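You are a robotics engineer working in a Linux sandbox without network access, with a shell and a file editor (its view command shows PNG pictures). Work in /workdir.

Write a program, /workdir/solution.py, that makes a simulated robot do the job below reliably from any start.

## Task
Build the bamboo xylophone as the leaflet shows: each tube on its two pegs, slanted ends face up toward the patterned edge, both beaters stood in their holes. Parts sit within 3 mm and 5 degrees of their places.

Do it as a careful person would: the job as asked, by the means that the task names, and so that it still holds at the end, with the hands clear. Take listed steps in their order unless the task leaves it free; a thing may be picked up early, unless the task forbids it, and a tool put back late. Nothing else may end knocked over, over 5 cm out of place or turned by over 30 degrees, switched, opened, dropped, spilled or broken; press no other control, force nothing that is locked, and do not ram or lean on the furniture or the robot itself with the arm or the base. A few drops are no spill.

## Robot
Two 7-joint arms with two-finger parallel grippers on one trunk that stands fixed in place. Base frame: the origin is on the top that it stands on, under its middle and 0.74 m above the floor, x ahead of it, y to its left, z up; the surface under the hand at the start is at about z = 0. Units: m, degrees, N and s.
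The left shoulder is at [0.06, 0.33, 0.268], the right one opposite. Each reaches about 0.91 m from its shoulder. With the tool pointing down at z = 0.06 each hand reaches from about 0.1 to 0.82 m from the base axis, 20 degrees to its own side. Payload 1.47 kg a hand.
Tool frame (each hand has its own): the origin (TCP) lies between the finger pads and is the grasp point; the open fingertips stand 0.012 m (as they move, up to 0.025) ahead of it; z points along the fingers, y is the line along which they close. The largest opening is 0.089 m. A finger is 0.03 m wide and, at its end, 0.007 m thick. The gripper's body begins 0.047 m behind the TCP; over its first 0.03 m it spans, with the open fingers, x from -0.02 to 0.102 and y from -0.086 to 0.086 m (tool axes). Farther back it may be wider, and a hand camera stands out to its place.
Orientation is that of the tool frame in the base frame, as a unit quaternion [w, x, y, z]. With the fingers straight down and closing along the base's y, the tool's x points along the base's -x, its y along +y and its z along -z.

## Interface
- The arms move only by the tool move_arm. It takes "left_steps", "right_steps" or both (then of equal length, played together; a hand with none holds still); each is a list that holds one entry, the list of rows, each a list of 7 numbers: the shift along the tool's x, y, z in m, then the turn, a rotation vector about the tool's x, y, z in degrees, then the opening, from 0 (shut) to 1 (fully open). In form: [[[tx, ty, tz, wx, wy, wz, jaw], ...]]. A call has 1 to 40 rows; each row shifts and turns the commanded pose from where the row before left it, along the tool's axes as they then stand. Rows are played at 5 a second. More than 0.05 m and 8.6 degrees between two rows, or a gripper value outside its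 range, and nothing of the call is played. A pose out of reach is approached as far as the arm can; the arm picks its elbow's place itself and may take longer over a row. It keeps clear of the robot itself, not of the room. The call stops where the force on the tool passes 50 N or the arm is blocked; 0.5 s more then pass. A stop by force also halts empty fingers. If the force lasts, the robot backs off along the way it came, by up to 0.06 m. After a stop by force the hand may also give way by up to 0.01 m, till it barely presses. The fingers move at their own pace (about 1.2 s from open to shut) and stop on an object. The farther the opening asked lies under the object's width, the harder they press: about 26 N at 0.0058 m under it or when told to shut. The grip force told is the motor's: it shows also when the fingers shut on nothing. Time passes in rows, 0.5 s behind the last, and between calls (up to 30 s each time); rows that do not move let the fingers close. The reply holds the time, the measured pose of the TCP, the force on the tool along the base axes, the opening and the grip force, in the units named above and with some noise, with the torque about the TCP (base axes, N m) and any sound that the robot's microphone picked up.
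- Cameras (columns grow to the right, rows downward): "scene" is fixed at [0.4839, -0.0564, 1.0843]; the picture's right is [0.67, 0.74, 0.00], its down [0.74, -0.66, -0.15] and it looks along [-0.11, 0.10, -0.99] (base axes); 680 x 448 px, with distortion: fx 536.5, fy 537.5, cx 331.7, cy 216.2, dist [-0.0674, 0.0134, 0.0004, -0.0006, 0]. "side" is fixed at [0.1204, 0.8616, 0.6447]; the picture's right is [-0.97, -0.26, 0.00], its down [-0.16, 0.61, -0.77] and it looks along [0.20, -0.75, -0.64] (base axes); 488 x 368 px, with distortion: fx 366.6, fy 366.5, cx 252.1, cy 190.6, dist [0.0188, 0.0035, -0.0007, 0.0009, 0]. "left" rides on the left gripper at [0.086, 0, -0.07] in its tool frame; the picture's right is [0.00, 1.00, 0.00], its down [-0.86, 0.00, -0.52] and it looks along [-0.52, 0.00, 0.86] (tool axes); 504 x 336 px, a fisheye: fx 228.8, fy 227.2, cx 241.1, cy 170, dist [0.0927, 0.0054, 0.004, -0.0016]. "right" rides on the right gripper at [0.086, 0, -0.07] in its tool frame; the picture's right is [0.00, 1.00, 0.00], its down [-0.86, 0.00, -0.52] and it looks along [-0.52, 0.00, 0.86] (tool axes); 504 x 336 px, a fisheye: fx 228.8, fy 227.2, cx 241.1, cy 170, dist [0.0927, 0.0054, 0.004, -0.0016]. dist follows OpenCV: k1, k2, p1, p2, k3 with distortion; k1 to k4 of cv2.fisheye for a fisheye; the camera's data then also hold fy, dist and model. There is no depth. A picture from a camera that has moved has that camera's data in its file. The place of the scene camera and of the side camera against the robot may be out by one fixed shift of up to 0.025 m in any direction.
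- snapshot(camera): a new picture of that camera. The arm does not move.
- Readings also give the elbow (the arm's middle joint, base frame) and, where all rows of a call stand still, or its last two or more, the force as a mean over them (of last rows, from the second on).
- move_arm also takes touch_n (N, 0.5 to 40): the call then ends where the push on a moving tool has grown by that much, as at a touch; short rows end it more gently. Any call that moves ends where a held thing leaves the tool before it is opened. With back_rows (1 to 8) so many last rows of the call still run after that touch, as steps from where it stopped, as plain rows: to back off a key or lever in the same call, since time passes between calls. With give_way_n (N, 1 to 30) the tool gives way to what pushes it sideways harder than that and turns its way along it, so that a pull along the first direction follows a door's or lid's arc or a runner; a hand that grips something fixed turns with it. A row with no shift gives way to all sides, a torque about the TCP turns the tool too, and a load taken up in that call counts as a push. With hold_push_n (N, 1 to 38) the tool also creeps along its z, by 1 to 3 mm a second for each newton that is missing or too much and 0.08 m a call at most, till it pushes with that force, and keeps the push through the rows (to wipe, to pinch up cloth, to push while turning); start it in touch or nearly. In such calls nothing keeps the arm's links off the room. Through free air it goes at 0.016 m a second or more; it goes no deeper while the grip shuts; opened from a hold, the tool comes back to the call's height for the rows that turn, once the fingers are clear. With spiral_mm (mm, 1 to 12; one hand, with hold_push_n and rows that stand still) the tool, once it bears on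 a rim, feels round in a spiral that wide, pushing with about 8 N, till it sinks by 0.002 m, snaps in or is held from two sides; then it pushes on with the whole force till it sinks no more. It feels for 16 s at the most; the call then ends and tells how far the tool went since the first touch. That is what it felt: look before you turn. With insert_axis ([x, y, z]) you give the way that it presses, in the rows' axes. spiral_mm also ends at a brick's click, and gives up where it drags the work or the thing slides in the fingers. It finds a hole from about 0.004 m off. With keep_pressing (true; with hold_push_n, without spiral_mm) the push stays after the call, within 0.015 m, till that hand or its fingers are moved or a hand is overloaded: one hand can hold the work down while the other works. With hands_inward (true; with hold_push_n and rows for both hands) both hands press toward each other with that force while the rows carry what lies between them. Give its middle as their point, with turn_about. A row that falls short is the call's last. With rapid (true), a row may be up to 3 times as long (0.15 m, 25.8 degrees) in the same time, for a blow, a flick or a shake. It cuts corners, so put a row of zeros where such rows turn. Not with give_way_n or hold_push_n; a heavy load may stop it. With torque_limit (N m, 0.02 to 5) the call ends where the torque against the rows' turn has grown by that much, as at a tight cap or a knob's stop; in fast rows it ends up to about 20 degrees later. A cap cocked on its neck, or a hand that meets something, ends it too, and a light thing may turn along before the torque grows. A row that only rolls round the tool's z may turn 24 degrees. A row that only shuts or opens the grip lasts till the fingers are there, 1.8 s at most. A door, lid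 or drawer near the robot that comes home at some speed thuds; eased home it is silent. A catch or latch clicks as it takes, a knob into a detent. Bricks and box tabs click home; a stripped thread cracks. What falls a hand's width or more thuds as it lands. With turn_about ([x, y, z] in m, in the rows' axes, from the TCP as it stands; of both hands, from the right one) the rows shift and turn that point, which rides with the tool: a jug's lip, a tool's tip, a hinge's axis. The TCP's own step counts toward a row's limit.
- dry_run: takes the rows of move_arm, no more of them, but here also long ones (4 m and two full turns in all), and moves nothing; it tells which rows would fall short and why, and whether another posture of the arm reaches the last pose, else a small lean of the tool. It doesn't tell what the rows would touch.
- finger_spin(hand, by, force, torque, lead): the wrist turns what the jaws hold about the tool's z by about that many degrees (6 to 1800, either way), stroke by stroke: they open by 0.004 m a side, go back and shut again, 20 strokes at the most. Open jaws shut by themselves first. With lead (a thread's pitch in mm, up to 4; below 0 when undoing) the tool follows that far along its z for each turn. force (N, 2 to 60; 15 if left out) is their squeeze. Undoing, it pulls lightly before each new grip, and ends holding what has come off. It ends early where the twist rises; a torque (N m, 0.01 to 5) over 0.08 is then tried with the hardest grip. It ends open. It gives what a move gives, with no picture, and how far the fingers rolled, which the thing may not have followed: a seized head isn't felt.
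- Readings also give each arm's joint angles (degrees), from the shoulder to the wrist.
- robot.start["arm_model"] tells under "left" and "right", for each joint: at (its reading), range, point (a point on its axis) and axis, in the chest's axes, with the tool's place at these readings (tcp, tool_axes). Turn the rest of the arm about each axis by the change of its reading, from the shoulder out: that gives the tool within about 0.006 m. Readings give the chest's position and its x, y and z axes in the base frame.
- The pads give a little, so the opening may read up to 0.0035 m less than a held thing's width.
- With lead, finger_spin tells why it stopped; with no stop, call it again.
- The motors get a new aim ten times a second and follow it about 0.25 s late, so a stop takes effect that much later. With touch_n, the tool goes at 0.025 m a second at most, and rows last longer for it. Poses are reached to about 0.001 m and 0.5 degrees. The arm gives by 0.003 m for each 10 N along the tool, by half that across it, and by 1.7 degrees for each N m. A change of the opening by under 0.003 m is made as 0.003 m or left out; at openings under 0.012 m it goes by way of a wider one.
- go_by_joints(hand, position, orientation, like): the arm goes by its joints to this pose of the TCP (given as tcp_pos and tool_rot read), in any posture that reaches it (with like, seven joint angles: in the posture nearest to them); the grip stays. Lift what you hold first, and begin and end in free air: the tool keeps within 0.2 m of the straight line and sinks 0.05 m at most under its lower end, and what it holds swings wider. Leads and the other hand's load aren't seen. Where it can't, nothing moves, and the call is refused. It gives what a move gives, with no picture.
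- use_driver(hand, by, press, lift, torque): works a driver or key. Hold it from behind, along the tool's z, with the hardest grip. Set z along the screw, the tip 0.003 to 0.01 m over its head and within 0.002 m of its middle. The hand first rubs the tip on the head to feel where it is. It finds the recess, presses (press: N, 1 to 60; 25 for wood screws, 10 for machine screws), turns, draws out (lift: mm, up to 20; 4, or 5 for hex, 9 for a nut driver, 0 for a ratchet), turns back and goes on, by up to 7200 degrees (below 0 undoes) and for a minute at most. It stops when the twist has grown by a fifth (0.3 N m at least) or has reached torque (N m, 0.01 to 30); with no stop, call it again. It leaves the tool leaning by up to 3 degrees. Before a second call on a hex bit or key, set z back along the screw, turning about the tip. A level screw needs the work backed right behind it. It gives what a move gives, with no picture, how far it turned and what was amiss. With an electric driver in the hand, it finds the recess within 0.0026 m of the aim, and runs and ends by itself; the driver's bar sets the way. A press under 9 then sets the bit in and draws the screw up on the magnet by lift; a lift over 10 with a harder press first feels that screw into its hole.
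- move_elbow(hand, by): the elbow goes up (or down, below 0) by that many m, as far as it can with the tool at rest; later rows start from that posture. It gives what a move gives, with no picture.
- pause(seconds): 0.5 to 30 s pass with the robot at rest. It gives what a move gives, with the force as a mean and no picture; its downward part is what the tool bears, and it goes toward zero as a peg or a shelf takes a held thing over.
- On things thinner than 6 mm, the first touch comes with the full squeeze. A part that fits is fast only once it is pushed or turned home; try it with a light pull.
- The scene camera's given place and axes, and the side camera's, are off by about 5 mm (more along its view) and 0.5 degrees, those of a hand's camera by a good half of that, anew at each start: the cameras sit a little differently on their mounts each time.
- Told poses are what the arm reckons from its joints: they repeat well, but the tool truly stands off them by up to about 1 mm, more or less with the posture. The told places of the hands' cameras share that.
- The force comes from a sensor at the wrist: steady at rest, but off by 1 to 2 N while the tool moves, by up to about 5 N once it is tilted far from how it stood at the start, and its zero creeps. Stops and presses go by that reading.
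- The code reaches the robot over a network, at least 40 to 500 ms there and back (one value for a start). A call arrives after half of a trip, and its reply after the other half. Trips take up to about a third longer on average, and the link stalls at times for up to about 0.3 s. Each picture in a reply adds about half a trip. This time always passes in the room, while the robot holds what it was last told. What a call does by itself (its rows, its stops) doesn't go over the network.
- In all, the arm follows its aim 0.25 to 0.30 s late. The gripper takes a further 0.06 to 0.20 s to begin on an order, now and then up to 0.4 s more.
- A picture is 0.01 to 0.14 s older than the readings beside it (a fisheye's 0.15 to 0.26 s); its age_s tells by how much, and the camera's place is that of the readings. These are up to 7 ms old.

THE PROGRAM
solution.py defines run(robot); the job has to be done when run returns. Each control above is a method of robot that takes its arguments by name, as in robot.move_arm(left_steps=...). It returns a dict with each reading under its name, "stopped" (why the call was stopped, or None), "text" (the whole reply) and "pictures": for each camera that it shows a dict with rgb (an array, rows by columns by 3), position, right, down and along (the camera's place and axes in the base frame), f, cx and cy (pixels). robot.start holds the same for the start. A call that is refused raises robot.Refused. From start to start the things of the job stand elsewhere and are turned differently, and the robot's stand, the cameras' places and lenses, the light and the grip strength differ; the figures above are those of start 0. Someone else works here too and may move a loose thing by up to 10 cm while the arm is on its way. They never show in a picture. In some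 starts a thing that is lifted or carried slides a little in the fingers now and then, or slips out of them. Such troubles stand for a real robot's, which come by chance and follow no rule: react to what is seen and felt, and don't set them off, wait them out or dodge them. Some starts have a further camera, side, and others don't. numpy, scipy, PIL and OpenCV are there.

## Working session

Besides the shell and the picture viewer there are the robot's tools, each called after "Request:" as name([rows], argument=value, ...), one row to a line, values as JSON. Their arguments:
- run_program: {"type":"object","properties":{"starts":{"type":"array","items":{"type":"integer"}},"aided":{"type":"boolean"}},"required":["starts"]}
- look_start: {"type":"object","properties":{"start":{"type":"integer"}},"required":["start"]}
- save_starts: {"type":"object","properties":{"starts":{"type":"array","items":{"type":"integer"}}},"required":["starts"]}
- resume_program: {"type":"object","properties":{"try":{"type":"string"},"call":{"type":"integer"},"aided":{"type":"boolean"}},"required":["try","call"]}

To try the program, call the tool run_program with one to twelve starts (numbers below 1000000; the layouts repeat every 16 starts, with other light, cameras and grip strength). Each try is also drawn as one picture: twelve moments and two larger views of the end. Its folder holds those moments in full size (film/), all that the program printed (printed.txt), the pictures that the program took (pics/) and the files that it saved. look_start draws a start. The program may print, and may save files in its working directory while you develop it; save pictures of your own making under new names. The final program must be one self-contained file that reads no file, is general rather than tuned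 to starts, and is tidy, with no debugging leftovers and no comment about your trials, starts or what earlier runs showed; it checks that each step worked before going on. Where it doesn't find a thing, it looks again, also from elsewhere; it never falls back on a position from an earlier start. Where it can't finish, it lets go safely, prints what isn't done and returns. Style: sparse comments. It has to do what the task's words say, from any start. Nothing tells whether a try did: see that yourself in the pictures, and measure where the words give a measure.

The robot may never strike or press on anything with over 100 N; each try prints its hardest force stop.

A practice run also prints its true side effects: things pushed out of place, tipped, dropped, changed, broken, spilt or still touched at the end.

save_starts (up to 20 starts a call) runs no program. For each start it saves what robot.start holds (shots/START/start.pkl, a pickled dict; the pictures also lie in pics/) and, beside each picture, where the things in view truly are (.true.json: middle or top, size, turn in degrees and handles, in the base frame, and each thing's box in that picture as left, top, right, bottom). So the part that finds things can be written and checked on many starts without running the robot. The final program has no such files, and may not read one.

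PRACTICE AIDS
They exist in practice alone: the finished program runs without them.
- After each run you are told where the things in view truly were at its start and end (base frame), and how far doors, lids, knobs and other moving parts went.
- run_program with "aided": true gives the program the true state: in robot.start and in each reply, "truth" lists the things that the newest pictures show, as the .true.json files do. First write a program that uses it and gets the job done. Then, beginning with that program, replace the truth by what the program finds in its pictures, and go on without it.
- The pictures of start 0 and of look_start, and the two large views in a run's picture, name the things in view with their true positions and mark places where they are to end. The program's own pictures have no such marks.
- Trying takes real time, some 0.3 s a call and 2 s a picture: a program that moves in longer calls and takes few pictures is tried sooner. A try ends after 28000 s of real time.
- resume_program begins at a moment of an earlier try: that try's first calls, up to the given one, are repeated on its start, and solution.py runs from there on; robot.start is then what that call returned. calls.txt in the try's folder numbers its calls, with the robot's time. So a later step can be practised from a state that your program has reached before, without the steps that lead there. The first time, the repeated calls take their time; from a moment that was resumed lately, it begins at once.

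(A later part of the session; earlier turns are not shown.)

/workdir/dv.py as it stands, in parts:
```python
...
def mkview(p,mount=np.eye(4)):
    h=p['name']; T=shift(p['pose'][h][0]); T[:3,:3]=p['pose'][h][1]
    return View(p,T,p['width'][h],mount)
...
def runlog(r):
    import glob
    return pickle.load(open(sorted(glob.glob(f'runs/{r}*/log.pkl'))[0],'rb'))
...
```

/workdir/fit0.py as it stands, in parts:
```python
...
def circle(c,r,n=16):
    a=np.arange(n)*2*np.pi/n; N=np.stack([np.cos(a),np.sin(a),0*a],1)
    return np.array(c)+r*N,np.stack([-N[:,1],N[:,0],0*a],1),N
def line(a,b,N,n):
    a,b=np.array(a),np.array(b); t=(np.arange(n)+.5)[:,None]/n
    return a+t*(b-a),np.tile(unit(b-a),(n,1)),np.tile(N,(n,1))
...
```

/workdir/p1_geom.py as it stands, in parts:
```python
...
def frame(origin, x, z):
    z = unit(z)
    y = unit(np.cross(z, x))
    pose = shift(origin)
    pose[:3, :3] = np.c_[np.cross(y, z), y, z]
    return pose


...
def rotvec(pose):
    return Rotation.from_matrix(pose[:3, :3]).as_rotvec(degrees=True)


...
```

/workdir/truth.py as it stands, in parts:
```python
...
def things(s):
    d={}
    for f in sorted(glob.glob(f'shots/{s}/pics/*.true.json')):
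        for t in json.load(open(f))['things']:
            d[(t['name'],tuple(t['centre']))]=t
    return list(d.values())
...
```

```bash
cd /workdir && cat p4_job.py p5_dev.py
```

```text
# ---------------------------------------------------------------- the job

TABLE = np.array([[-0.05, -0.9], [0.75, 0.9]])
ON_TABLE = (6, 6, 0.5, 0.2, 0.2, 4)
ROBOT_BALLS = np.vstack([np.c_[grid([0.06], [-0.33, 0.33], np.arange(0, 0.18, 0.03)), [0.065] * 12],
                         np.c_[grid([0.06], [-0.33, 0.33], [0.22, 0.27, 0.32]), [0.095] * 6],
                         np.c_[grid([0], [0], np.arange(0, 0.3, 0.03)), [0.055] * 10]])


class Part:
    def __init__(self, name, shape):
        self.name, self.shape = name, shape
        self.pose, self.base = None, None

    def balls(self, pose=None):
        return np.c_[apply(self.pose if pose is None else pose, self.shape.balls[:, :3]), self.shape.balls[:, 3]]

    def grasps(self):
        """Tool poses in the part's frame, each with how awkward it is."""
        for yaw, pitch in product(self.yaws, (0, 15, -15, 30, -30)):
            corner = 0.015 * np.sin(np.radians(abs(pitch)))
            yield abs(pitch) / 10, downward((self.tips + corner) * Z, yaw, pitch) @ shift(-fingertip(self.width) * Z)


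class Trestle(Part):
    width, opening, release, tips, yaws, depth = 0.0116, 0.026, 0.022, RAIL - 0.01, (0, 180), BOARD_TOP - TRESTLE_FOOT
    lying, held = (4, 4, 0.7, 1, 0.2, 3), (1.5, 0.5, 1.5, 1.5, 1.5, 1)


class Tube(Part):
    width, opening, release, tips, yaws, depth = 0.018, 0.03, 0.022, -0.006, (0, 180), PEG_TIP[0] - CUSHION[0]
    lying, held = (4, 4, 0.5, 10, 0.3, 3), (1.5, 0.5, 1, 6, 1.5, 0.7)


class Beater(Part):
    width, opening, release, tips, yaws, depth = 0.016, 0.028, 0.026, BEATER_HEAD - 0.009, range(0, 360, 45), BOARD_TOP - BEATER_FOOT
    lying, held = (4, 4, 0.5, 1, 1, 0.01), (1, 0.5, 1, 1.5, 2.5, 0.01)


def flat(pose):
    return shift(pose[:3, 3] * (1, 1, 0)) @ turn(Z * heading(pose))


class Job:
    def __init__(self, robot):
        self.arms = [Arm(robot, 'right'), Arm(robot, 'left')]
        self.board, self.stand = Part('board', board_shape()), Part('stand', stand_shape())
        self.trestles = [Trestle(f'trestle {k + 1}', trestle_shape()) for k in range(2)]
        self.tubes = [Tube(f'{NAMES[k]} tube', tube_shape(k)) for k in range(8)]
        self.beaters = [Beater(f'beater {k + 1}', beater_shape()) for k in range(2)]
        self.parts = self.trestles + self.tubes + self.beaters
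        self.fixed = ROBOT_BALLS
        self.holding = None

    def room(self, without=None):
        things = [self.board, self.stand] + self.parts
        return Room(np.vstack([self.fixed] + [p.balls() for p in things if p.pose is not None and p is not without]))

    def rods(self, without):
        return np.vstack([NO_RODS] + [placed_rods(p.shape, p.pose) for p in self.parts if p.pose is not None and p is not without])

    # ---- getting about

    def rise(self, arm):
        if arm.pose[2, 3] > TRAVEL_HEIGHT - 0.005:
            return
        room = self.room()
        for entry in self.entries(arm, arm.aim):
            way = self.way_down(entry, arm.aim, room, arm.jaw, strict=False)
            if way and arm.follow(arm.joints, way[::-1], room) is not None and arm.can_follow(way[::-1]):
                return arm.go(way[::-1])
        print('   no planned way up')  #D
        arm.move([shift((TRAVEL_HEIGHT - arm.aim[2, 3]) * Z) @ arm.aim])

    def take_turn(self, arm):
        """Parks the other arm and lifts this one to the travel height."""
        for other in self.arms:
            self.rise(other)
            if other is not arm and not other.parked:
                other.parked = other.jump(downward((0.19, 0.81 * other.side, 0.45), 180 + 75 * other.side))

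    @staticmethod
    def entries(arm, pose):
        """Poses at the travel height from which to go down to this one."""
        out = (pose[:3, 3] - arm.shoulder) * (1, 1, 0)
        for inward, sideways in ((0, 0), (0.06, 0), (0.03, 0.07), (0.03, -0.07), (0.14, 0), (-0.06, 0)):
            place = (np.clip(norm(out), 0.22, 0.56) - inward) * unit(out) + sideways * np.cross(Z, unit(out))
            yield shift(place - out + (TRAVEL_HEIGHT - pose[2, 3]) * Z) @ pose

    @staticmethod
    def way_down(entry, pose, room, opening, strict=True):
        least = 0.008 if strict else min(0.008, room.clearance(pose, opening) - 0.001)
        for above in (0.06, 0.15, 0):
            way = [entry, shift(min(above, entry[2, 3] - pose[2, 3]) * Z) @ pose, pose]
            poses = line_of_poses(*way[:2], 0.02, 10) + line_of_poses(*way[1:], 0.02, 10)
            if all(room.clearance(p, opening) >= least for p in poses):
                return way

    def ways_to(self, arm, pose, opening):
        """Yields ways down to a pose, with the joint angles at their top and at their end."""
        room = self.room()
        for entry in self.entries(arm, pose):
            way = self.way_down(entry, pose, room, opening)
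            for joints in arm.postures(entry)[:16:15] if way else []:
                last = arm.follow(joints, way, room)
                if last is not None:
                    yield way, joints, last

    def visit(self, arm, pose):
        """Takes the empty hand to a pose and returns the views from the travel height and from there."""
        self.take_turn(arm)
        for way, joints, _ in self.ways_to(arm, pose, arm.jaw):
            if arm.jump(way[0], joints) and arm.can_follow(way):
                high = arm.look()
                arm.go(way)
                return [high, arm.look()]
        return []

    # ---- finding things

    def survey(self):
        views = {}
        for arm in self.arms:
            self.take_turn(arm)
            arm.grip(WIDEST)
            tool = downward(0 * Z, 90 * arm.side, -31)
            views[arm] = []
            for x, y in ((0.26, -0.1), (0.46, 0.12), (0.44, 0.42), (0.26, 0.66)):
                if arm.jump(shift(np.array([x, y * arm.side, 0.48]) - apply(tool, [0.086, 0, -0.07])) @ tool):
                    views[arm].append(arm.look())
        return views

    def find_board(self, views, area=TABLE):
        for _, pose in search(self.board.shape, views, area, keep=3):
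            pose, found = max((fit(self.board.shape, pose @ turn(Z * yaw), views, (8, 8, 2, 0.3, 0.3, 4)) for yaw in (0, 180)), key=lambda f: f[1][1])
            print('   board', show(pose), found)  #D
            if found[1] > 0.3:
                self.board.pose = flat(pose)
                return True
        return False

    def find_stand(self, views):
        members = [(p, shift([x, y, 0])) for pair, x in ((self.trestles, 0.0135), (self.beaters, -0.1115)) for p, y in zip(pair, (0.024, -0.024))]
        for score, pose in search(combined(self.stand.shape, [(p.shape, place) for p, place in members]), views, TABLE)[:1]:
            if score > 0.35:
                self.stand.pose = flat(fit(self.stand.shape, pose, views, ON_TABLE)[0])
                for part, place in members:
                    part.pose, part.base = self.stand.pose @ place, self.stand
                for part, _ in members:
                    part.pose, found = fit(part.shape, part.pose, views, part.lying, self.rods(part), (4, 3, 2, 2))
                    print('  ', part.name, show(part.pose), found)  #D

    def find_tube(self, tube, views, area=TABLE):
        for score, pose in search(tube.shape, views, area, keep=3)[:1]:
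            if score > 0.6:
                tube.pose, found = max((fit(tube.shape, pose @ turn(Z * yaw), views, tube.lying) for yaw in (0, 180)), key=lambda f: f[1][2])
                print('  ', tube.name, round(score, 2), show(tube.pose), found)  #D

    def calibrate(self, arm, views):
        """Looks at the board from opposite sides, high and low, to learn how the camera sits."""
        arm.grip(WIDEST)
        room, middle = self.room(), self.board.pose[:3, 3]
        out = (middle - arm.shoulder) * (1, 1, 0)
        middle = middle - unit(out) * max(norm(out) - 0.55, 0)
        options = []
        for height, yaw in product((0.15, 0.19, 0.23), range(0, 180, 30)):
            pair = [downward(middle + height * Z, yaw + side) @ shift(-0.02 * X) for side in (0, 180)]
            options.append((height - min(min(room.clearance(p, WIDEST) for p in pair), 0.05) * 2, pair))
        for _, pair in sorted(options, key=lambda option: option[0]):
            if all(next(self.ways_to(arm, pose, WIDEST), None) for pose in pair):
                break
        close = [view for pose in pair for view in self.visit(arm, pose)]
        arm.mount, pose, found = calibrate(self.board.shape, self.board.pose, views + close)
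        print('   mount', arm.name, show(arm.mount), show(pose), found, len(close))  #D
        self.board.pose = flat(pose)
        for view in views + close:
            view.remount(arm.mount)
        return close

    def get_to_know(self):
        views = self.survey()
        every = [view for arm in self.arms for view in views[arm]]
        shape = leaflet_shape()
        leaflets = find_leaflets(shape, every)
        self.fixed = np.vstack([ROBOT_BALLS] + [Part('leaflet', shape).balls(pose) for pose in leaflets])
        if not self.find_board(every):
            raise Setback('the board was not found')
        self.find_stand(every)
        for arm in self.arms[::-1]:
            every += self.calibrate(arm, views[arm])
        self.find_stand(every)
        for tube in self.tubes:
            self.find_tube(tube, every)

    def recheck(self, part, views, spreads, least):
        """Refits a part where it is thought to be; what stands on it moves along."""
        pose, found = fit(part.shape, part.pose, views, spreads, self.rods(part), (6, 4, 2, 2))
        print('   recheck', part.name, show(inv(part.pose) @ pose), found)  #D
        if found[0] < least:
            return False
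        self.put(part, pose)
        return True

    def put(self, part, pose):
        for other in self.parts:
            if other.base is part:
                other.pose = pose @ inv(part.pose) @ other.pose
        part.pose = pose

    # ---- placing parts

    def places(self, part):
        """The poses in which a part is seated."""
        if part in self.tubes:
            k = self.tubes.index(part)
            back, front = sorted((apply(t.pose, [PEG_X[k], 0, CUSHION[k]]) for t in self.trestles), key=lambda p: -dot(p, self.board.pose[:3, 1]))
            up = sum(t.pose[:3, 2] for t in self.trestles) / 2
            return [frame((back + front) / 2 + TUBE_RADIUS * up, front - back, up)]
        if part in self.trestles:
            ends = [np.c_[holes, (0, 0)] for holes in LEG_HOLES]
            places = [frame(pair.mean(0), pair[1] - pair[0], Z) for pair in ends]
        else:
            places = [shift([x, y, 0]) @ turn(Z * yaw) for x, y in BEATER_HOLES for yaw in range(0, 360, 45)]
        taken = [p.pose[:3, 3] for p in self.parts if p.base is self.board and p is not part and type(p) is type(part)]
        places = [self.board.pose @ place for place in places]
        return [place for place in places if all(norm(place[:3, 3] - other) > 0.02 for other in taken)]

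    def plan(self, part, places, barred):
        """An arm, a grasp, a way down to it and a place that can be reached with it."""
        room, options = self.room(part), []
        for arm, (number, (awkward, grasp)) in product(self.arms, enumerate(part.grasps())):
            pick = part.pose @ grasp
            first = arm.postures(pick)
            if (arm.name, number) in barred or not len(first):
                continue
            at_pick = room.clearance(shift(0.004 * Z) @ pick, part.opening)
            for place in places if at_pick > 0.001 else []:
                last, at_place = arm.postures(place @ grasp), room.clearance(place @ grasp, part.release)
                if len(last) and at_place > -0.001:
                    cost = awkward + arm.strain(first[0]) + arm.strain(last[0]) + abs(last[0, 6] - first[0, 6]) / 200
                    options.append((cost + arm.parked * 0.3, number, arm, grasp, place))
        print('   options', len(options))  #D
        for cost, number, arm, grasp, place in sorted(options, key=lambda option: option[0]):
            pick = part.pose @ grasp
            load = part.balls(inv(grasp))
            lifted, over = shift(0.035 * Z) @ pick, shift((part.depth + 0.015) * Z) @ place @ grasp
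            for way, top, joints in self.ways_to(arm, shift(0.05 * Z) @ pick, part.opening):
                joints = arm.follow(joints, [pick, lifted], room)
                route = joints is not None and next(find_route(arm, joints, room, lifted, over, part.width, load), None)
                if route and arm.follow(route[1], [place @ grasp], room) is not None:
                    print('   plan', arm.name, number, round(cost, 2), top, route[1], 'height', max(p[2, 3] for p in route[0]))  #D
                    return arm, number, grasp, way, top, place
                break
        return None

    def pick(self, part, arm, grasp, way, top):
        self.take_turn(arm)
        arm.grip(part.opening)
        if not arm.jump(way[0], top) or not arm.can_follow(way + [part.pose @ grasp]):
            return False
        arm.go(way)
        for height in (0.03, None):
            if not self.recheck(part, [arm.look()], part.lying, 0.4):
                raise Setback(f'the {part.name} is not where it was')
            pose = part.pose if part in self.trestles else shift(apply(part.pose, part.shape.centre)) @ turn(Z * heading(part.pose)) @ shift(-part.shape.centre)
            if height:
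                arm.go([shift(height * Z) @ pose @ grasp])
        target = pose @ grasp
        slack = shift((arm.aim - arm.pose)[:3, 3] * (1, 1, 0))
        arm.go([slack @ shift(0.02 * Z) @ target, slack @ target], step=0.005, touch_n=4)
        print('   at pick', show(inv(target) @ arm.pose), arm.force)  #D
        self.holding = inv(arm.pose) @ part.pose
        self.holding[1, 3] -= apply(self.holding, part.shape.centre)[1]
        arm.grip(0)
        print('   gripped', arm.opening, arm.force, show(inv(target) @ arm.pose))  #D
        if not -0.004 < arm.opening - part.width < 0.002:
            raise Setback(f'the {part.name} was missed')
        part.base = None
        arm.go([shift(0.018 * Z) @ arm.aim], step=0.004)
        arm.go([shift(0.017 * Z) @ arm.aim])
        return True

    def check_hold(self, part, arm, view):
        pose, found = fit(part.shape, arm.pose @ self.holding, [view], part.held, reaches=(9, 5, 3, 2, 2))
        print('   held', show(inv(self.holding) @ inv(arm.pose) @ pose), found, arm.opening)  #D
        self.holding, part.pose = inv(arm.pose) @ pose, pose

    def carry(self, part, arm, place):
        over = shift((part.depth + 0.015) * Z) @ place @ inv(self.holding)
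        for poses, _ in find_route(arm, arm.joints, self.room(part), arm.aim, over, part.width, part.balls(self.holding)):
            if arm.can_follow(poses[len(poses) % 2::2][-38:] + [place @ inv(self.holding)]):
                return arm.go(poses)
        raise Setback(f'there is no way to carry the {part.name}')

    def insert(self, part, arm, place):
        for attempt in range(4):
            view = arm.look()
            self.check_hold(part, arm, view)
            if not self.recheck(self.board, [view], (4, 4, 0.5, 0.15, 0.15, 2), 0.4):
                raise Setback('the board is not where it was')
            for trestle in self.trestles if part in self.tubes else []:
                self.recheck(trestle, [view], (0.5, 0.5, 0.2, 0.5, 0.05, 0.3), 0.3)
            place = min(self.places(part), key=lambda p: np.dot(gap(p, place), (1, 1e-3)))
            over = shift((part.depth + 0.005) * Z) @ place
            error = inv(over) @ part.pose
            print('   align', show(error))  #D
            ends = part.shape.feet
            if attempt and norm((apply(error, ends) - ends)[:, :2], axis=1).max() < 0.0006:
                break
            arm.go([over @ inv(part.pose) @ arm.aim], step=0.01)
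        drop = part.pose[2, 3] - place[2, 3]
        start = arm.pose
        stopped = arm.move([shift(-(drop + 0.002) * Z) @ arm.aim], step=0.0015, touch_n=4)
        left = drop - (start - arm.pose)[2, 3]
        print('   down', round(left * 1000, 1), show(inv(start) @ arm.pose), arm.force, stopped)  #D
        if left > 0.002:
            arm.look()  #D
            arm.play([[0] * 7] * 3, hold_push_n=10, spiral_mm=4)
            arm.aim = arm.pose
            left = drop - (start - arm.pose)[2, 3]
            print('   spiral', round(left * 1000, 1), show(inv(start) @ arm.pose), arm.force, arm.reply['text'][:300])  #D
        arm.look()  #D
        arm.grip(part.release)
        self.holding = None
        part.pose, part.base = place, self.board
        arm.go([shift(0.05 * Z) @ arm.aim], step=0.01)
        view = arm.look()
        self.recheck(self.board, [view], (4, 4, 0.5, 0.15, 0.15, 2), 0.4)
        self.recheck(part, [view], (1, 1, 1, 2, 1, 1), 0.3)

    def install(self, part):
        barred = set()
        for _ in range(3):
            plan = self.plan(part, self.places(part), barred)
            if not plan:
                raise Setback('no plan')
            arm, number, grasp, way, top, place = plan
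            if not self.pick(part, arm, grasp, way, top):
                barred.add((arm.name, number))
                continue
            self.check_hold(part, arm, arm.look())
            self.carry(part, arm, place)
            return self.insert(part, arm, place)


def run(robot):
    job = Job(robot)
    job.get_to_know()
    for part in job.parts:
        print('==', part.name, job.arms[0].reply['t'], job.arms[1].reply['t'])  #D
        job.install(part)
    job.take_turn(None)


import pickle, traceback, time
np.set_printoptions(precision=2, suppress=True, linewidth=170)
LOG = []
JOB = []
def show(pose):
    return np.r_[pose[:3, 3] * 1000, Rotation.from_matrix(pose[:3, :3]).as_euler('ZYX', degrees=True)]
def record(arm, picture):
    p = dict(picture); p.update(name=arm.name, pose={arm.name: (arm.pose[:3, 3], arm.pose[:3, :3])}, width={arm.name: arm.opening}, mount=arm.mount)
    j = JOB[0]
    p['parts'] = {t.name: t.pose for t in j.parts + [j.board, j.stand]}; p['holding'] = j.holding
    print('   [pic %d t=%.0f]' % (len(LOG), arm.reply['t']), end='')
    LOG.append(p)
_run, _init = run, Job.__init__
def _new(self, robot):
    JOB.append(self); _init(self, robot)
Job.__init__ = _new
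def run(robot):
    import io, contextlib
    out = io.StringIO(); t0 = time.process_time()
    with contextlib.redirect_stdout(out):
        try:
            _run(robot)
        except Exception:
            traceback.print_exc(file=out)
    open('dev.txt', 'w').write(out.getvalue())
    pickle.dump(LOG, open('log.pkl', 'wb'))
    lines = [l for l in out.getvalue().splitlines() if not l.startswith((' ', '=='))]
    print('\n'.join(lines[-8:])); print('cpu', round(time.process_time() - t0), 'pics', len(LOG))
```

```bash
cd /workdir && cat dv.py pv.py truth.py; cat runs/006_start5/dev.txt | cut -c1-220; ls runs runs/006_start5
```

```text
import pickle, numpy as np, cv2
exec(open('p1_geom.py').read()); exec(open('p2_vision.py').read())
from geo import save, sheet, gam
np.set_printoptions(precision=2,suppress=True,linewidth=170)
def mkview(p,mount=np.eye(4)):
    h=p['name']; T=shift(p['pose'][h][0]); T[:3,:3]=p['pose'][h][1]
    return View(p,T,p['width'][h],mount)
def show(pose): return np.r_[pose[:3,3]*1000,Rotation.from_matrix(pose[:3,:3]).as_euler('ZYX',degrees=True)]
def draw(v,items,s=3,others=NO_RODS,crop=True,mask=False):
    im=gam(np.clip(v.rgb*130,0,255).astype(np.uint8))
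    if mask: im=(im*(0.6+0.4*v.mask[...,None])).astype(np.uint8)
    im=cv2.resize(im,None,fx=s,fy=s,interpolation=cv2.INTER_CUBIC); U=[]
    for sh,pose in items:
        P,N,C,G=v.outline(sh,pose,others)
        if not len(P): continue
        off,px=v.edges(P,N,C,2)
        u,w=v.project(P); u=(u+.5)*s-.5; w=(w+.5)*s-.5; U.append(np.c_[u,w])
        for a,b,o in zip(u,w,off):
            cv2.circle(im,(int(round(a)),int(round(b))),1,(255,0,0) if np.isnan(o) else (0,255,0) if abs(o)<0.9 else (0,0,255),-1)
    if crop and U:
        U=np.vstack(U); a=np.maximum(U.min(0)-25,0).astype(int); b=(U.max(0)+25).astype(int); im=im[a[1]:b[1],a[0]:b[0]]
    return np.ascontiguousarray(im)
SH={'board':board_shape(),'stand':stand_shape()}
for k in range(2): SH[f'trestle {k+1}']=trestle_shape(); SH[f'beater {k+1}']=beater_shape()
for k in range(8): SH[f'{NAMES[k]} tube']=tube_shape(k)
def runlog(r):
    import glob
    return pickle.load(open(sorted(glob.glob(f'runs/{r}*/log.pkl'))[0],'rb'))
def lv(L,k): return mkview(L[k],L[k]['mount'])
# pv.py run scale cols pic[:names[:from]] ...
from dv import *
import sys
L=runlog(sys.argv[1]); s=float(sys.argv[2]); ims=[]
for a in sys.argv[4:]:
    a=a.split(':'); k=int(a[0]); v=lv(L,k); P=L[min(int(a[2]) if len(a)>2 else k+1,len(L)-1)]['parts']
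    names=[n for n in P if len(a)>1 and any(x and x in n for x in a[1].split(','))]
    im=draw(v,[(SH[n],P[n]) for n in names if P[n] is not None],s=s,crop=False); cv2.putText(im,str(k),(5,20),0,0.7,(0,255,255),2); ims.append(im)
sheet(ims,'o',cols=int(sys.argv[3]))
import json,glob,pickle
def things(s):
    d={}
    for f in sorted(glob.glob(f'shots/{s}/pics/*.true.json')):
        for t in json.load(open(f))['things']:
            d[(t['name'],tuple(t['centre']))]=t
    return list(d.values())
if __name__=='__main__':
  for s in range(16):
    st=pickle.load(open(f'shots/{s}/start.pkl','rb'))
    print('== ',s,st['left_tcp_pos'],st['right_tcp_pos'],list(st['pictures']), st['pictures']['scene']['position'], st['chest position'])
    for t in sorted(things(s),key=lambda t:t['name']):
        if 'tube' in t['name']: continue
        print('   ',t['name'],t['centre'],t['size'],t['yaw'],t['tilt'])
   [pic 0 t=13]   [pic 1 t=18]   [pic 2 t=22]   [pic 3 t=26]   [pic 4 t=36]   [pic 5 t=40]   [pic 6 t=45]   [pic 7 t=50]   leaflet 0.77 [ 550.58 -377.96    0.     90.38    0.      0.  ]
   leaflet 0.67 [555.39 374.28   0.   -93.19   0.     0.  ]
   leaflet 0.56 [556.54 361.5    0.   -91.44   0.     0.  ]
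   leaflet 0.55 [ 557.04 -299.31    0.     90.15    0.      0.  ]
   leaflet 0.54 [ 550.33 -441.92    0.     91.28    0.      0.  ]
   leaflet 0.51 [561.28 482.85   0.   -92.58   0.     0.  ]
   leaflet 0.46 [553.61 267.58   0.   -91.44   0.     0.  ]
   leaflet 0.45 [611.01 372.96   0.    90.21   0.     0.  ]
   leaflet 0.45 [549.7  267.12   0.   -93.48   0.     0.  ]
   leaflet 0.38 [ 546.12 -120.36    0.     91.49    0.      0.  ]
   leaflet 0.38 [ 498.13 -513.19    0.     88.84    0.      0.  ]
   leaflet 0.38 [ 501.03 -309.71    0.     89.74    0.      0.  ]
   board [433.05  -9.81   6.2  173.26   0.42  -0.08] [0.55 0.51 0.  ]
   trestle 1 [ 354.24 -298.19    5.59 -111.04   -0.06   -0.81] [0.59 0.47 0.  ]
   trestle 2 [ 310.24 -281.68    5.6  -110.63   -0.41   -0.49] [0.54 0.59 0.  ]
   beater 1 [ 402.8  -180.82    0.31 -112.81    2.29    0.2 ] [0.34 0.67 0.1 ]
   beater 2 [ 357.97 -163.58    0.55 -112.84    2.13    0.05] [0.37 0.66 0.12]
   [pic 8 t=64]   [pic 9 t=69]   [pic 10 t=80]   [pic 11 t=84]   mount left [-1.58  0.48  1.56 -0.    0.45 -0.12] [433.64 -11.2    0.08 173.53  -0.    -0.  ] 0.9969104016477858 4
   [pic 12 t=98]   [pic 13 t=103]   [pic 14 t=113]   [pic 15 t=118]   mount right [ 0.47  1.27  1.29  0.1   0.12 -0.23] [433.2  -10.73  -0.36 173.57  -0.02  -0.01] 0.9727547931382442 4
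   trestle 1 [ 356.39 -301.51    0.73 -111.03   -0.22    0.26] [0.75 0.5  0.  ]
   trestle 2 [ 311.59 -284.03    1.13 -110.96   -0.09    0.13] [0.72 0.54 0.  ]
   beater 1 [ 400.78 -186.     -0.98 -111.07    0.61   -1.1 ] [0.39 0.98 0.15]
   beater 2 [ 349.65 -164.5    -0.4  -111.11    1.33   -4.79] [0.32 0.97 0.15]
   pink tube 0.77 [290.29 327.17   9.9  171.75  -0.08  -0.56] [0.9  0.67 0.8 ]
   purple tube 0.92 [ 105.5  -233.76   10.76 -161.4     0.25   -1.04] [0.91 0.51 0.8 ]
   blue tube 0.86 [327.95 221.32   9.6  178.46   0.21  -2.45] [0.94 0.92 0.81]
   teal tube 0.85 [274.55 450.26  10.47 168.35   0.32  -0.62] [0.93 0.56 0.78]
   green tube 0.79 [128.17 -28.4   10.35  47.95   0.13   2.02] [0.94 0.52 0.93]
   yellow tube 0.95 [237.54 159.9   10.17 162.39   0.15   0.02] [0.96 0.68 0.81]
   orange tube 0.87 [311.26 391.14  10.5  179.89   0.14   0.26] [0.93 0.67 0.81]
   red tube 0.8 [ 334.97  277.34    9.8  -179.98   -0.07   -3.18] [0.92 0.76 0.83]
== trestle 1 117.9 92.2
   options 28
   plan right 0 0.51 [  6.12 -34.29  -0.19 124.38  -0.42  89.79 -63.  ] [ 14.19   7.91  23.38 127.6   -4.4   45.21  40.17] height 0.39327999999999996
   [pic 16 t=153]   recheck trestle 1 [-0.17 -0.88 -0.51 -0.06  0.04 -0.43] [0.82 0.66 0.  ]
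   [pic 17 t=156]   recheck trestle 1 [ 0.01 -0.    0.1  -0.03  0.01 -0.08] [0.77 0.63 0.  ]
   at pick [ 0.33  0.19 -0.01 -0.09 -0.15 -0.31] [0.1 0.  0.8]
   gripped 0.0111 [0.1 0.  0.8] [ 0.29  0.09 -0.01 -0.09 -0.39  0.14]
   [pic 18 t=166]   held [-0.65  1.21  0.41  0.42  0.33  1.41] [0.77 0.61 0.  ] 0.0111
   [pic 19 t=177]   held [-0.26 -0.27  0.76 -0.28  0.45 -0.05] [0.66 0.53 0.  ] 0.0111
   recheck board [ 0.16 -0.33 -0.48 -0.01 -0.    0.02] [0.95 0.91 0.  ]
   align [-0.24  0.02 11.24 -0.25  0.49 -0.12]
   [pic 20 t=180]   held [-0.05  0.11  0.1  -0.03 -0.08 -0.01] [0.71 0.5  0.  ] 0.0111
   recheck board [-0.02  0.15  0.06 -0.01 -0.03  0.07] [0.93 0.91 0.  ]
   align [ 0.44 -0.23  0.04 -0.27 -0.02 -0.2 ]
   [pic 21 t=184]   held [-0.41 -0.64  0.1   0.06  0.18 -0.25] [0.65 0.5  0.  ] 0.0111
   recheck board [-0.16 -0.34  0.06  0.03 -0.    0.02] [0.95 0.91 0.  ]
   align [ 0.25 -0.37 -0.03  0.22  0.17 -0.35]
   [pic 22 t=187]   held [ 1.07  0.25 -0.15 -0.07 -0.43 -0.09] [0.66 0.61 0.  ] 0.0111
   recheck board [ 0.15  0.33  0.09 -0.   -0.02  0.01] [0.95 0.91 0.  ]
   align [ 0.02  0.1  -0.49  0.16 -0.24  0.01]
   down 1.6 [ 0.04 -0.05 14.9   0.11  0.11 -0.11] [0.5 0.1 0.4] stopped in row 13 (right hand): the force on the tool changed by as much as was asked; the commanded pose now lies on the row's line, as far along as the to
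   [pic 23 t=193]   [pic 24 t=199]   recheck board [ 0.02 -0.04 -0.22 -0.04  0.04  0.01] [0.95 0.91 0.  ]
   recheck trestle 1 [ 0.05  1.01  1.19  0.37 -0.2   0.66] [0.84 0.75 0.  ]
== trestle 2 198.8 92.2
   options 14
   plan right 0 1.31 [  9.61 -42.29   0.57 129.07   0.23  93.16 -59.  ] [ 29.06  17.73  15.51 114.11  -6.28  49.04  61.2 ] height 0.3927133517104332
   [pic 25 t=213]   recheck trestle 2 [-0.06 -0.9  -0.52 -0.14  0.03 -0.37] [0.83 0.73 0.  ]
   [pic 26 t=216]   recheck trestle 2 [-0.12  0.01  0.09 -0.01 -0.04 -0.04] [0.78 0.7  0.  ]
   at pick [ 0.72  0.05 -0.32  0.08 -0.09 -0.15] [0.1 0.3 0.5]
   gripped 0.0111 [0.1 0.3 0.4] [ 0.68 -0.05 -0.32  0.08 -0.09 -0.15]
   [pic 27 t=226]   held [-0.13  0.54  0.59  0.18  0.04  1.08] [0.66 0.55 0.  ] 0.0111
   [pic 28 t=240]   held [-0.19 -0.07  0.17 -0.02  0.44 -0.09] [0.72 0.55 0.  ] 0.0111
   recheck board [-0.18 -0.07 -0.    0.02 -0.01 -0.  ] [0.93 0.   0.  ]
   align [ 0.17  0.28  9.72 -0.16  0.36 -0.18]
   [pic 29 t=244]   held [ 0.01 -0.   -0.11 -0.04  0.04 -0.04] [0.71 0.54 0.  ] 0.0111
   recheck board [-2.49 -0.03 -0.   -0.04  0.01  0.01] [0.84 0.17 0.  ]
   align [ 2.57 -0.12 -0.18 -0.15  0.04 -0.19]
   [pic 30 t=247]   held [-0.25 -0.1  -0.1  -0.08  0.02 -0.16] [0.68 0.53 0.  ] 0.0111
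   recheck board [-0.78  0.11  0.04  0.04  0.01  0.  ] [0.84 0.19 0.  ]
   align [-0.17  0.55 -0.32  0.31  0.11  0.21]
   [pic 31 t=250]   held [-0.03 -0.03 -0.02  0.08  0.22  0.05] [0.67 0.5  0.  ] 0.0111
   recheck board [-0.24  0.03 -0.    0.01  0.01  0.  ] [0.84 0.3  0.  ]
   align [ 0.2  -1.09  0.58 -0.21  0.26 -0.3 ]
   down 15.0 [-0.07 -0.48  2.6  -0.    0.47 -0.06] [ 0.   0.5 -0.1] stopped in row 5 (right hand): the force on the tool changed by as much as was asked; the commanded pose now lies on the row's line, as far along as the
   [pic 32 t=256]   spiral 0.3 [-0.    0.14 17.3   0.92  0.37  0.75] [4.3 0.3 7. ] t: 275.2
left_tcp_pos: [0.1906, 0.8101, 0.4505]
left_tool_rot: [0.002, 0.795, 0.607, 0.0]
left_wrist_force: [0.2, 0.0, 0.1]
left_mean force: [0.19, -0.03, 0.13]
left_moment: [-0.01, 0.04, 0.01]
left_gripper_width: 0.0888
left_finger_force: 0.1
left_joint angles: [-70.6, 10.4, -5.2, 67.0, 1.2, 102.7,
   [pic 33 t=277]Traceback (most recent call last):
  File "solution.py", line 1214, in run
    _run(robot)
    ~~~~^^^^^^^
  File "solution.py", line 1189, in run
    job.install(part)
    ~~~~~~~~~~~^^^^^^
  File "solution.py", line 1181, in install
    return self.insert(part, arm, place)
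           ~~~~~~~~~~~^^^^^^^^^^^^^^^^^^
  File "solution.py", line 1164, in insert
    arm.go([shift(0.05 * Z) @ arm.aim], step=0.01)
    ~~~~~~^^^^^^^^^^^^^^^^^^^^^^^^^^^^^^^^^^^^^^^^
  File "solution.py", line 768, in go
    raise Setback(f'the {self.name} arm stopped: {stopped}')
<run_path>.Setback: the right arm stopped: fell short
runs:
002_start5
003_start5
004_start5
005_start0
005_start14
005_start4
005_start5
005_start6
005_start8
006_start5

runs/006_start5:
calls.txt
dev.txt
film
film.png
log.pkl
pics
printed.txt
solution.py
```

View /workdir/start0/pics/000_scene.png

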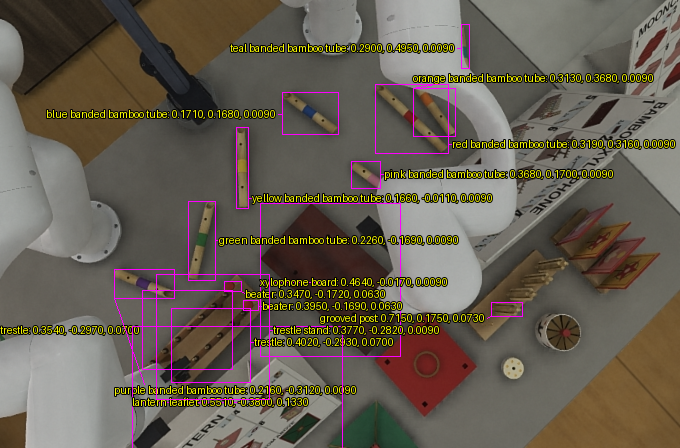

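```bash
cd /workdir && cat > e11.py <<'E'
from dv import *
L=runlog('006')
print({k:(v if k not in('rgb','parts') else '') for k,v in L[20].items()})
nom=frame([0.086,0,-0.07],Y,np.array([-0.52,0,0.86]))
for k,p in enumerate(L):
    v=mkview(p)
    r=inv(v.tool)@v.told
    print(k,p['name'],r[:3,3]*1000,rotvec(inv(nom)@r))
E
python3 e11.py; tail -5 runs/006_start5/calls.txt | cut -c1-300; cat runs/006_start5/printed.txt | head -30; ls runs/006_start5/pics | head
```

```text
{'position': array([ 0.52, -0.05,  0.17]), 'right': array([-0.  , -1.  , -0.02]), 'down': array([-0.85, -0.01,  0.53]), 'along': array([-0.53,  0.02, -0.85]), 'f': 228.8, 'cx': 241.1, 'cy': 170.0, 'fy': 227.2, 'dist': array([ 0.09,  0.01,  0.  , -0.  ]), 'model': 'fisheye', 'age_s': 0.245, 'rgb': '', 'name': 'right', 'pose': {'right': (array([ 0.43, -0.05,  0.11]), array([[ 1.  , -0.  , -0.02],
       [ 0.  , -1.  ,  0.02],
       [-0.02, -0.02, -1.  ]]))}, 'width': {'right': 0.0111}, 'mount': array([[ 1., -0.,  0.,  0.],
       [ 0.,  1.,  0.,  0.],
       [-0., -0.,  1.,  0.],
       [ 0.,  0.,  0.,  1.]]), 'parts': '', 'holding': array([[-1.  ,  0.  , -0.02,  0.  ],
       [ 0.  ,  1.  , -0.02,  0.  ],
       [ 0.02, -0.02, -1.  ,  0.09],
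       [ 0.  ,  0.  ,  0.  ,  1.  ]])}
0 right [ 86.23  -0.24 -69.23] [ 0.04 -0.08  0.08]
1 right [ 86.61  -0.31 -69.47] [ 0.02 -0.06 -0.03]
2 right [ 86.79  -0.38 -69.34] [0.09 0.04 0.02]
3 right [ 86.39  -0.51 -69.42] [-0.   -0.01 -0.04]
4 left [ 86.3    0.   -70.12] [-0.03  0.09  0.  ]
5 left [ 86.31  -0.27 -70.09] [-0.04  0.   -0.02]
6 left [ 86.61   0.05 -70.05] [-0.02  0.01  0.07]
7 left [ 86.32  -0.1  -69.99] [0.03 0.02 0.03]
8 left [ 86.3  -0.2 -70. ] [ 0.04  0.04 -0.02]
9 left [ 86.2  -0.3 -70.2] [ 0.02  0.07 -0.03]
10 left [ 86.66  -0.09 -70.17] [-0.04  0.02  0.02]
11 left [ 86.36   0.01 -70.07] [-0.03  0.06  0.  ]
12 right [ 86.9    0.37 -69.6 ] [0.02 0.02 0.02]
13 right [ 86.8    0.36 -69.3 ] [0.01 0.04 0.02]
14 right [ 85.88  -0.63 -69.66] [-0.01  0.01  0.02]
15 right [ 85.78  -0.43 -69.56] [-0.03  0.01  0.02]
16 right [ 86.67  -0.61 -69.48] [ 0.05  0.02 -0.05]
17 right [ 86.5   -0.76 -69.48] [ 0.04  0.01 -0.05]
18 right [ 86.49  -0.56 -69.66] [ 0.11  0.   -0.05]
19 right [ 85.75  -0.68 -69.39] [-0.03  0.07  0.01]
20 right [ 85.9   -0.48 -69.59] [0.   0.04 0.02]
21 right [ 86.    -0.75 -69.68] [ 0.03 -0.03 -0.09]
22 right [ 85.8   -0.4  -69.88] [ 0.04  0.   -0.06]
23 right [ 85.8   -0.43 -69.78] [ 0.02 -0.   -0.04]
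24 right [ 85.8   -0.43 -69.48] [ 0.    0.01 -0.06]
25 right [ 86.52  -0.55 -69.8 ] [0.09 0.01 0.01]
26 right [ 86.67  -0.38 -69.39] [ 0.   -0.05 -0.03]
27 right [ 86.46  -0.62 -69.98] [ 0.01 -0.04 -0.04]
28 right [ 85.83  -0.65 -69.73] [ 0.05  0.02 -0.08]
29 right [ 85.93  -0.62 -69.45] [-0.05  0.07 -0.06]
30 right [ 86.03  -0.29 -69.44] [ 0.03 -0.05 -0.04]
31 right [ 85.71  -0.66 -69.24] [-0.04  0.09 -0.06]
32 right [ 85.56  -0.21 -69.87] [-0.07 -0.02  0.02]
33 right [ 85.72  -0.45 -69.58] [-0.05  0.01  0.03]
138 275.2 s move_arm
139 276.6 s pause
140 277.1 s snapshot
141 279.1 s move_arm
142 281.3 s move_arm
left_tool_rot: [0.002, 0.795, 0.607, 0.0]
left_wrist_force: [0.2, 0.0, 0.1]
left_mean force: [0.19, -0.03, 0.13]
left_moment: [-0.01, 0.04, 0.01]
left_gripper_width: 0.0888
left_finger_force: 0.1
left_joint angles: [-70.6, 10.4, -5.2, 67.0, 1.2, 102.7,
<run_path>.Setback: the right arm stopped: fell short
cpu 33 pics 34
000_left.json
000_left.png
000_right.json
000_right.png
000_scene.json
000_scene.png
000_side.json
000_side.png
009_right.json
009_right.png
```

```bash
cd /workdir
python3 pv.py 006 1.6 2 18:trestle\ 1 19:trestle\ 1,board 22 31
```

```text
(no output)
```

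View /workdir/v/o.png

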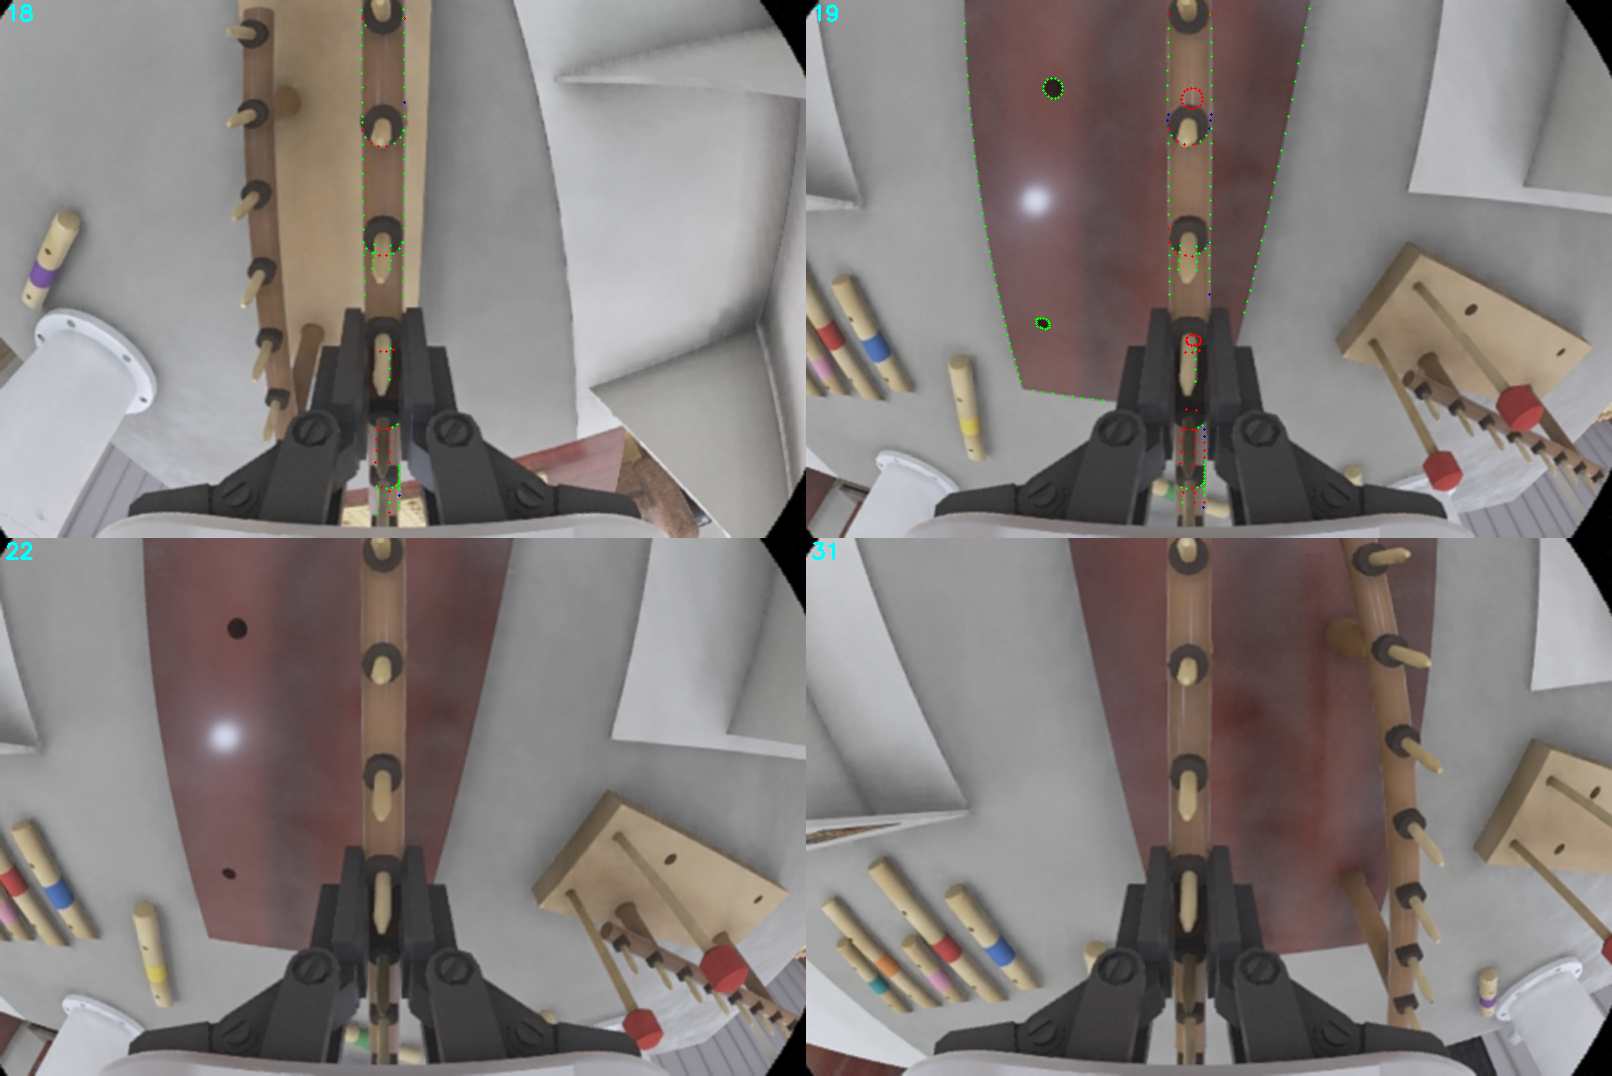

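```bash
cd /workdir && cat > lay.py <<'E'
from truth import things
import numpy as np, cv2
S=300; ims=[]
for s in range(16):
    im=np.full((int(1.0*S),int(1.5*S),3),255,np.uint8)
    P=lambda x,y:(int((0.75-y)*S),int((0.95-x)*S))
    for t in things(s):
        c=np.array(t['centre'][:2]); a=np.radians(t['yaw']); R=np.array([[np.cos(a),-np.sin(a)],[np.sin(a),np.cos(a)]])
        h=np.array(t['size'][:2])/2
        pts=np.array([P(*(c+R@(h*k))) for k in ((1,1),(1,-1),(-1,-1),(-1,1))])
        n=t['name']
        col=(200,120,0) if 'tube' in n else (0,0,200) if 'xylophone board' in n else (0,150,0) if ('trestle' in n or 'beater' in n) else (0,0,0) if 'leaflet' in n else (200,0,200)
        cv2.polylines(im,[pts],True,col,1)
    for y in(.33,-.33): cv2.circle(im,P(.06,y),int(.065*S),(128,128,128),1)
    cv2.line(im,P(.62,.75),P(.62,-.75),(200,200,200),1)
    cv2.putText(im,str(s),(5,20),0,.6,(0,0,0),1); cv2.rectangle(im,(0,0),(im.shape[1]-1,im.shape[0]-1),(0,0,0))
    ims.append(im)
cv2.imwrite('v/o.png',np.vstack([np.hstack(ims[k:k+4]) for k in range(0,16,4)]))
E
python3 lay.py
```

```text
(no output)
```

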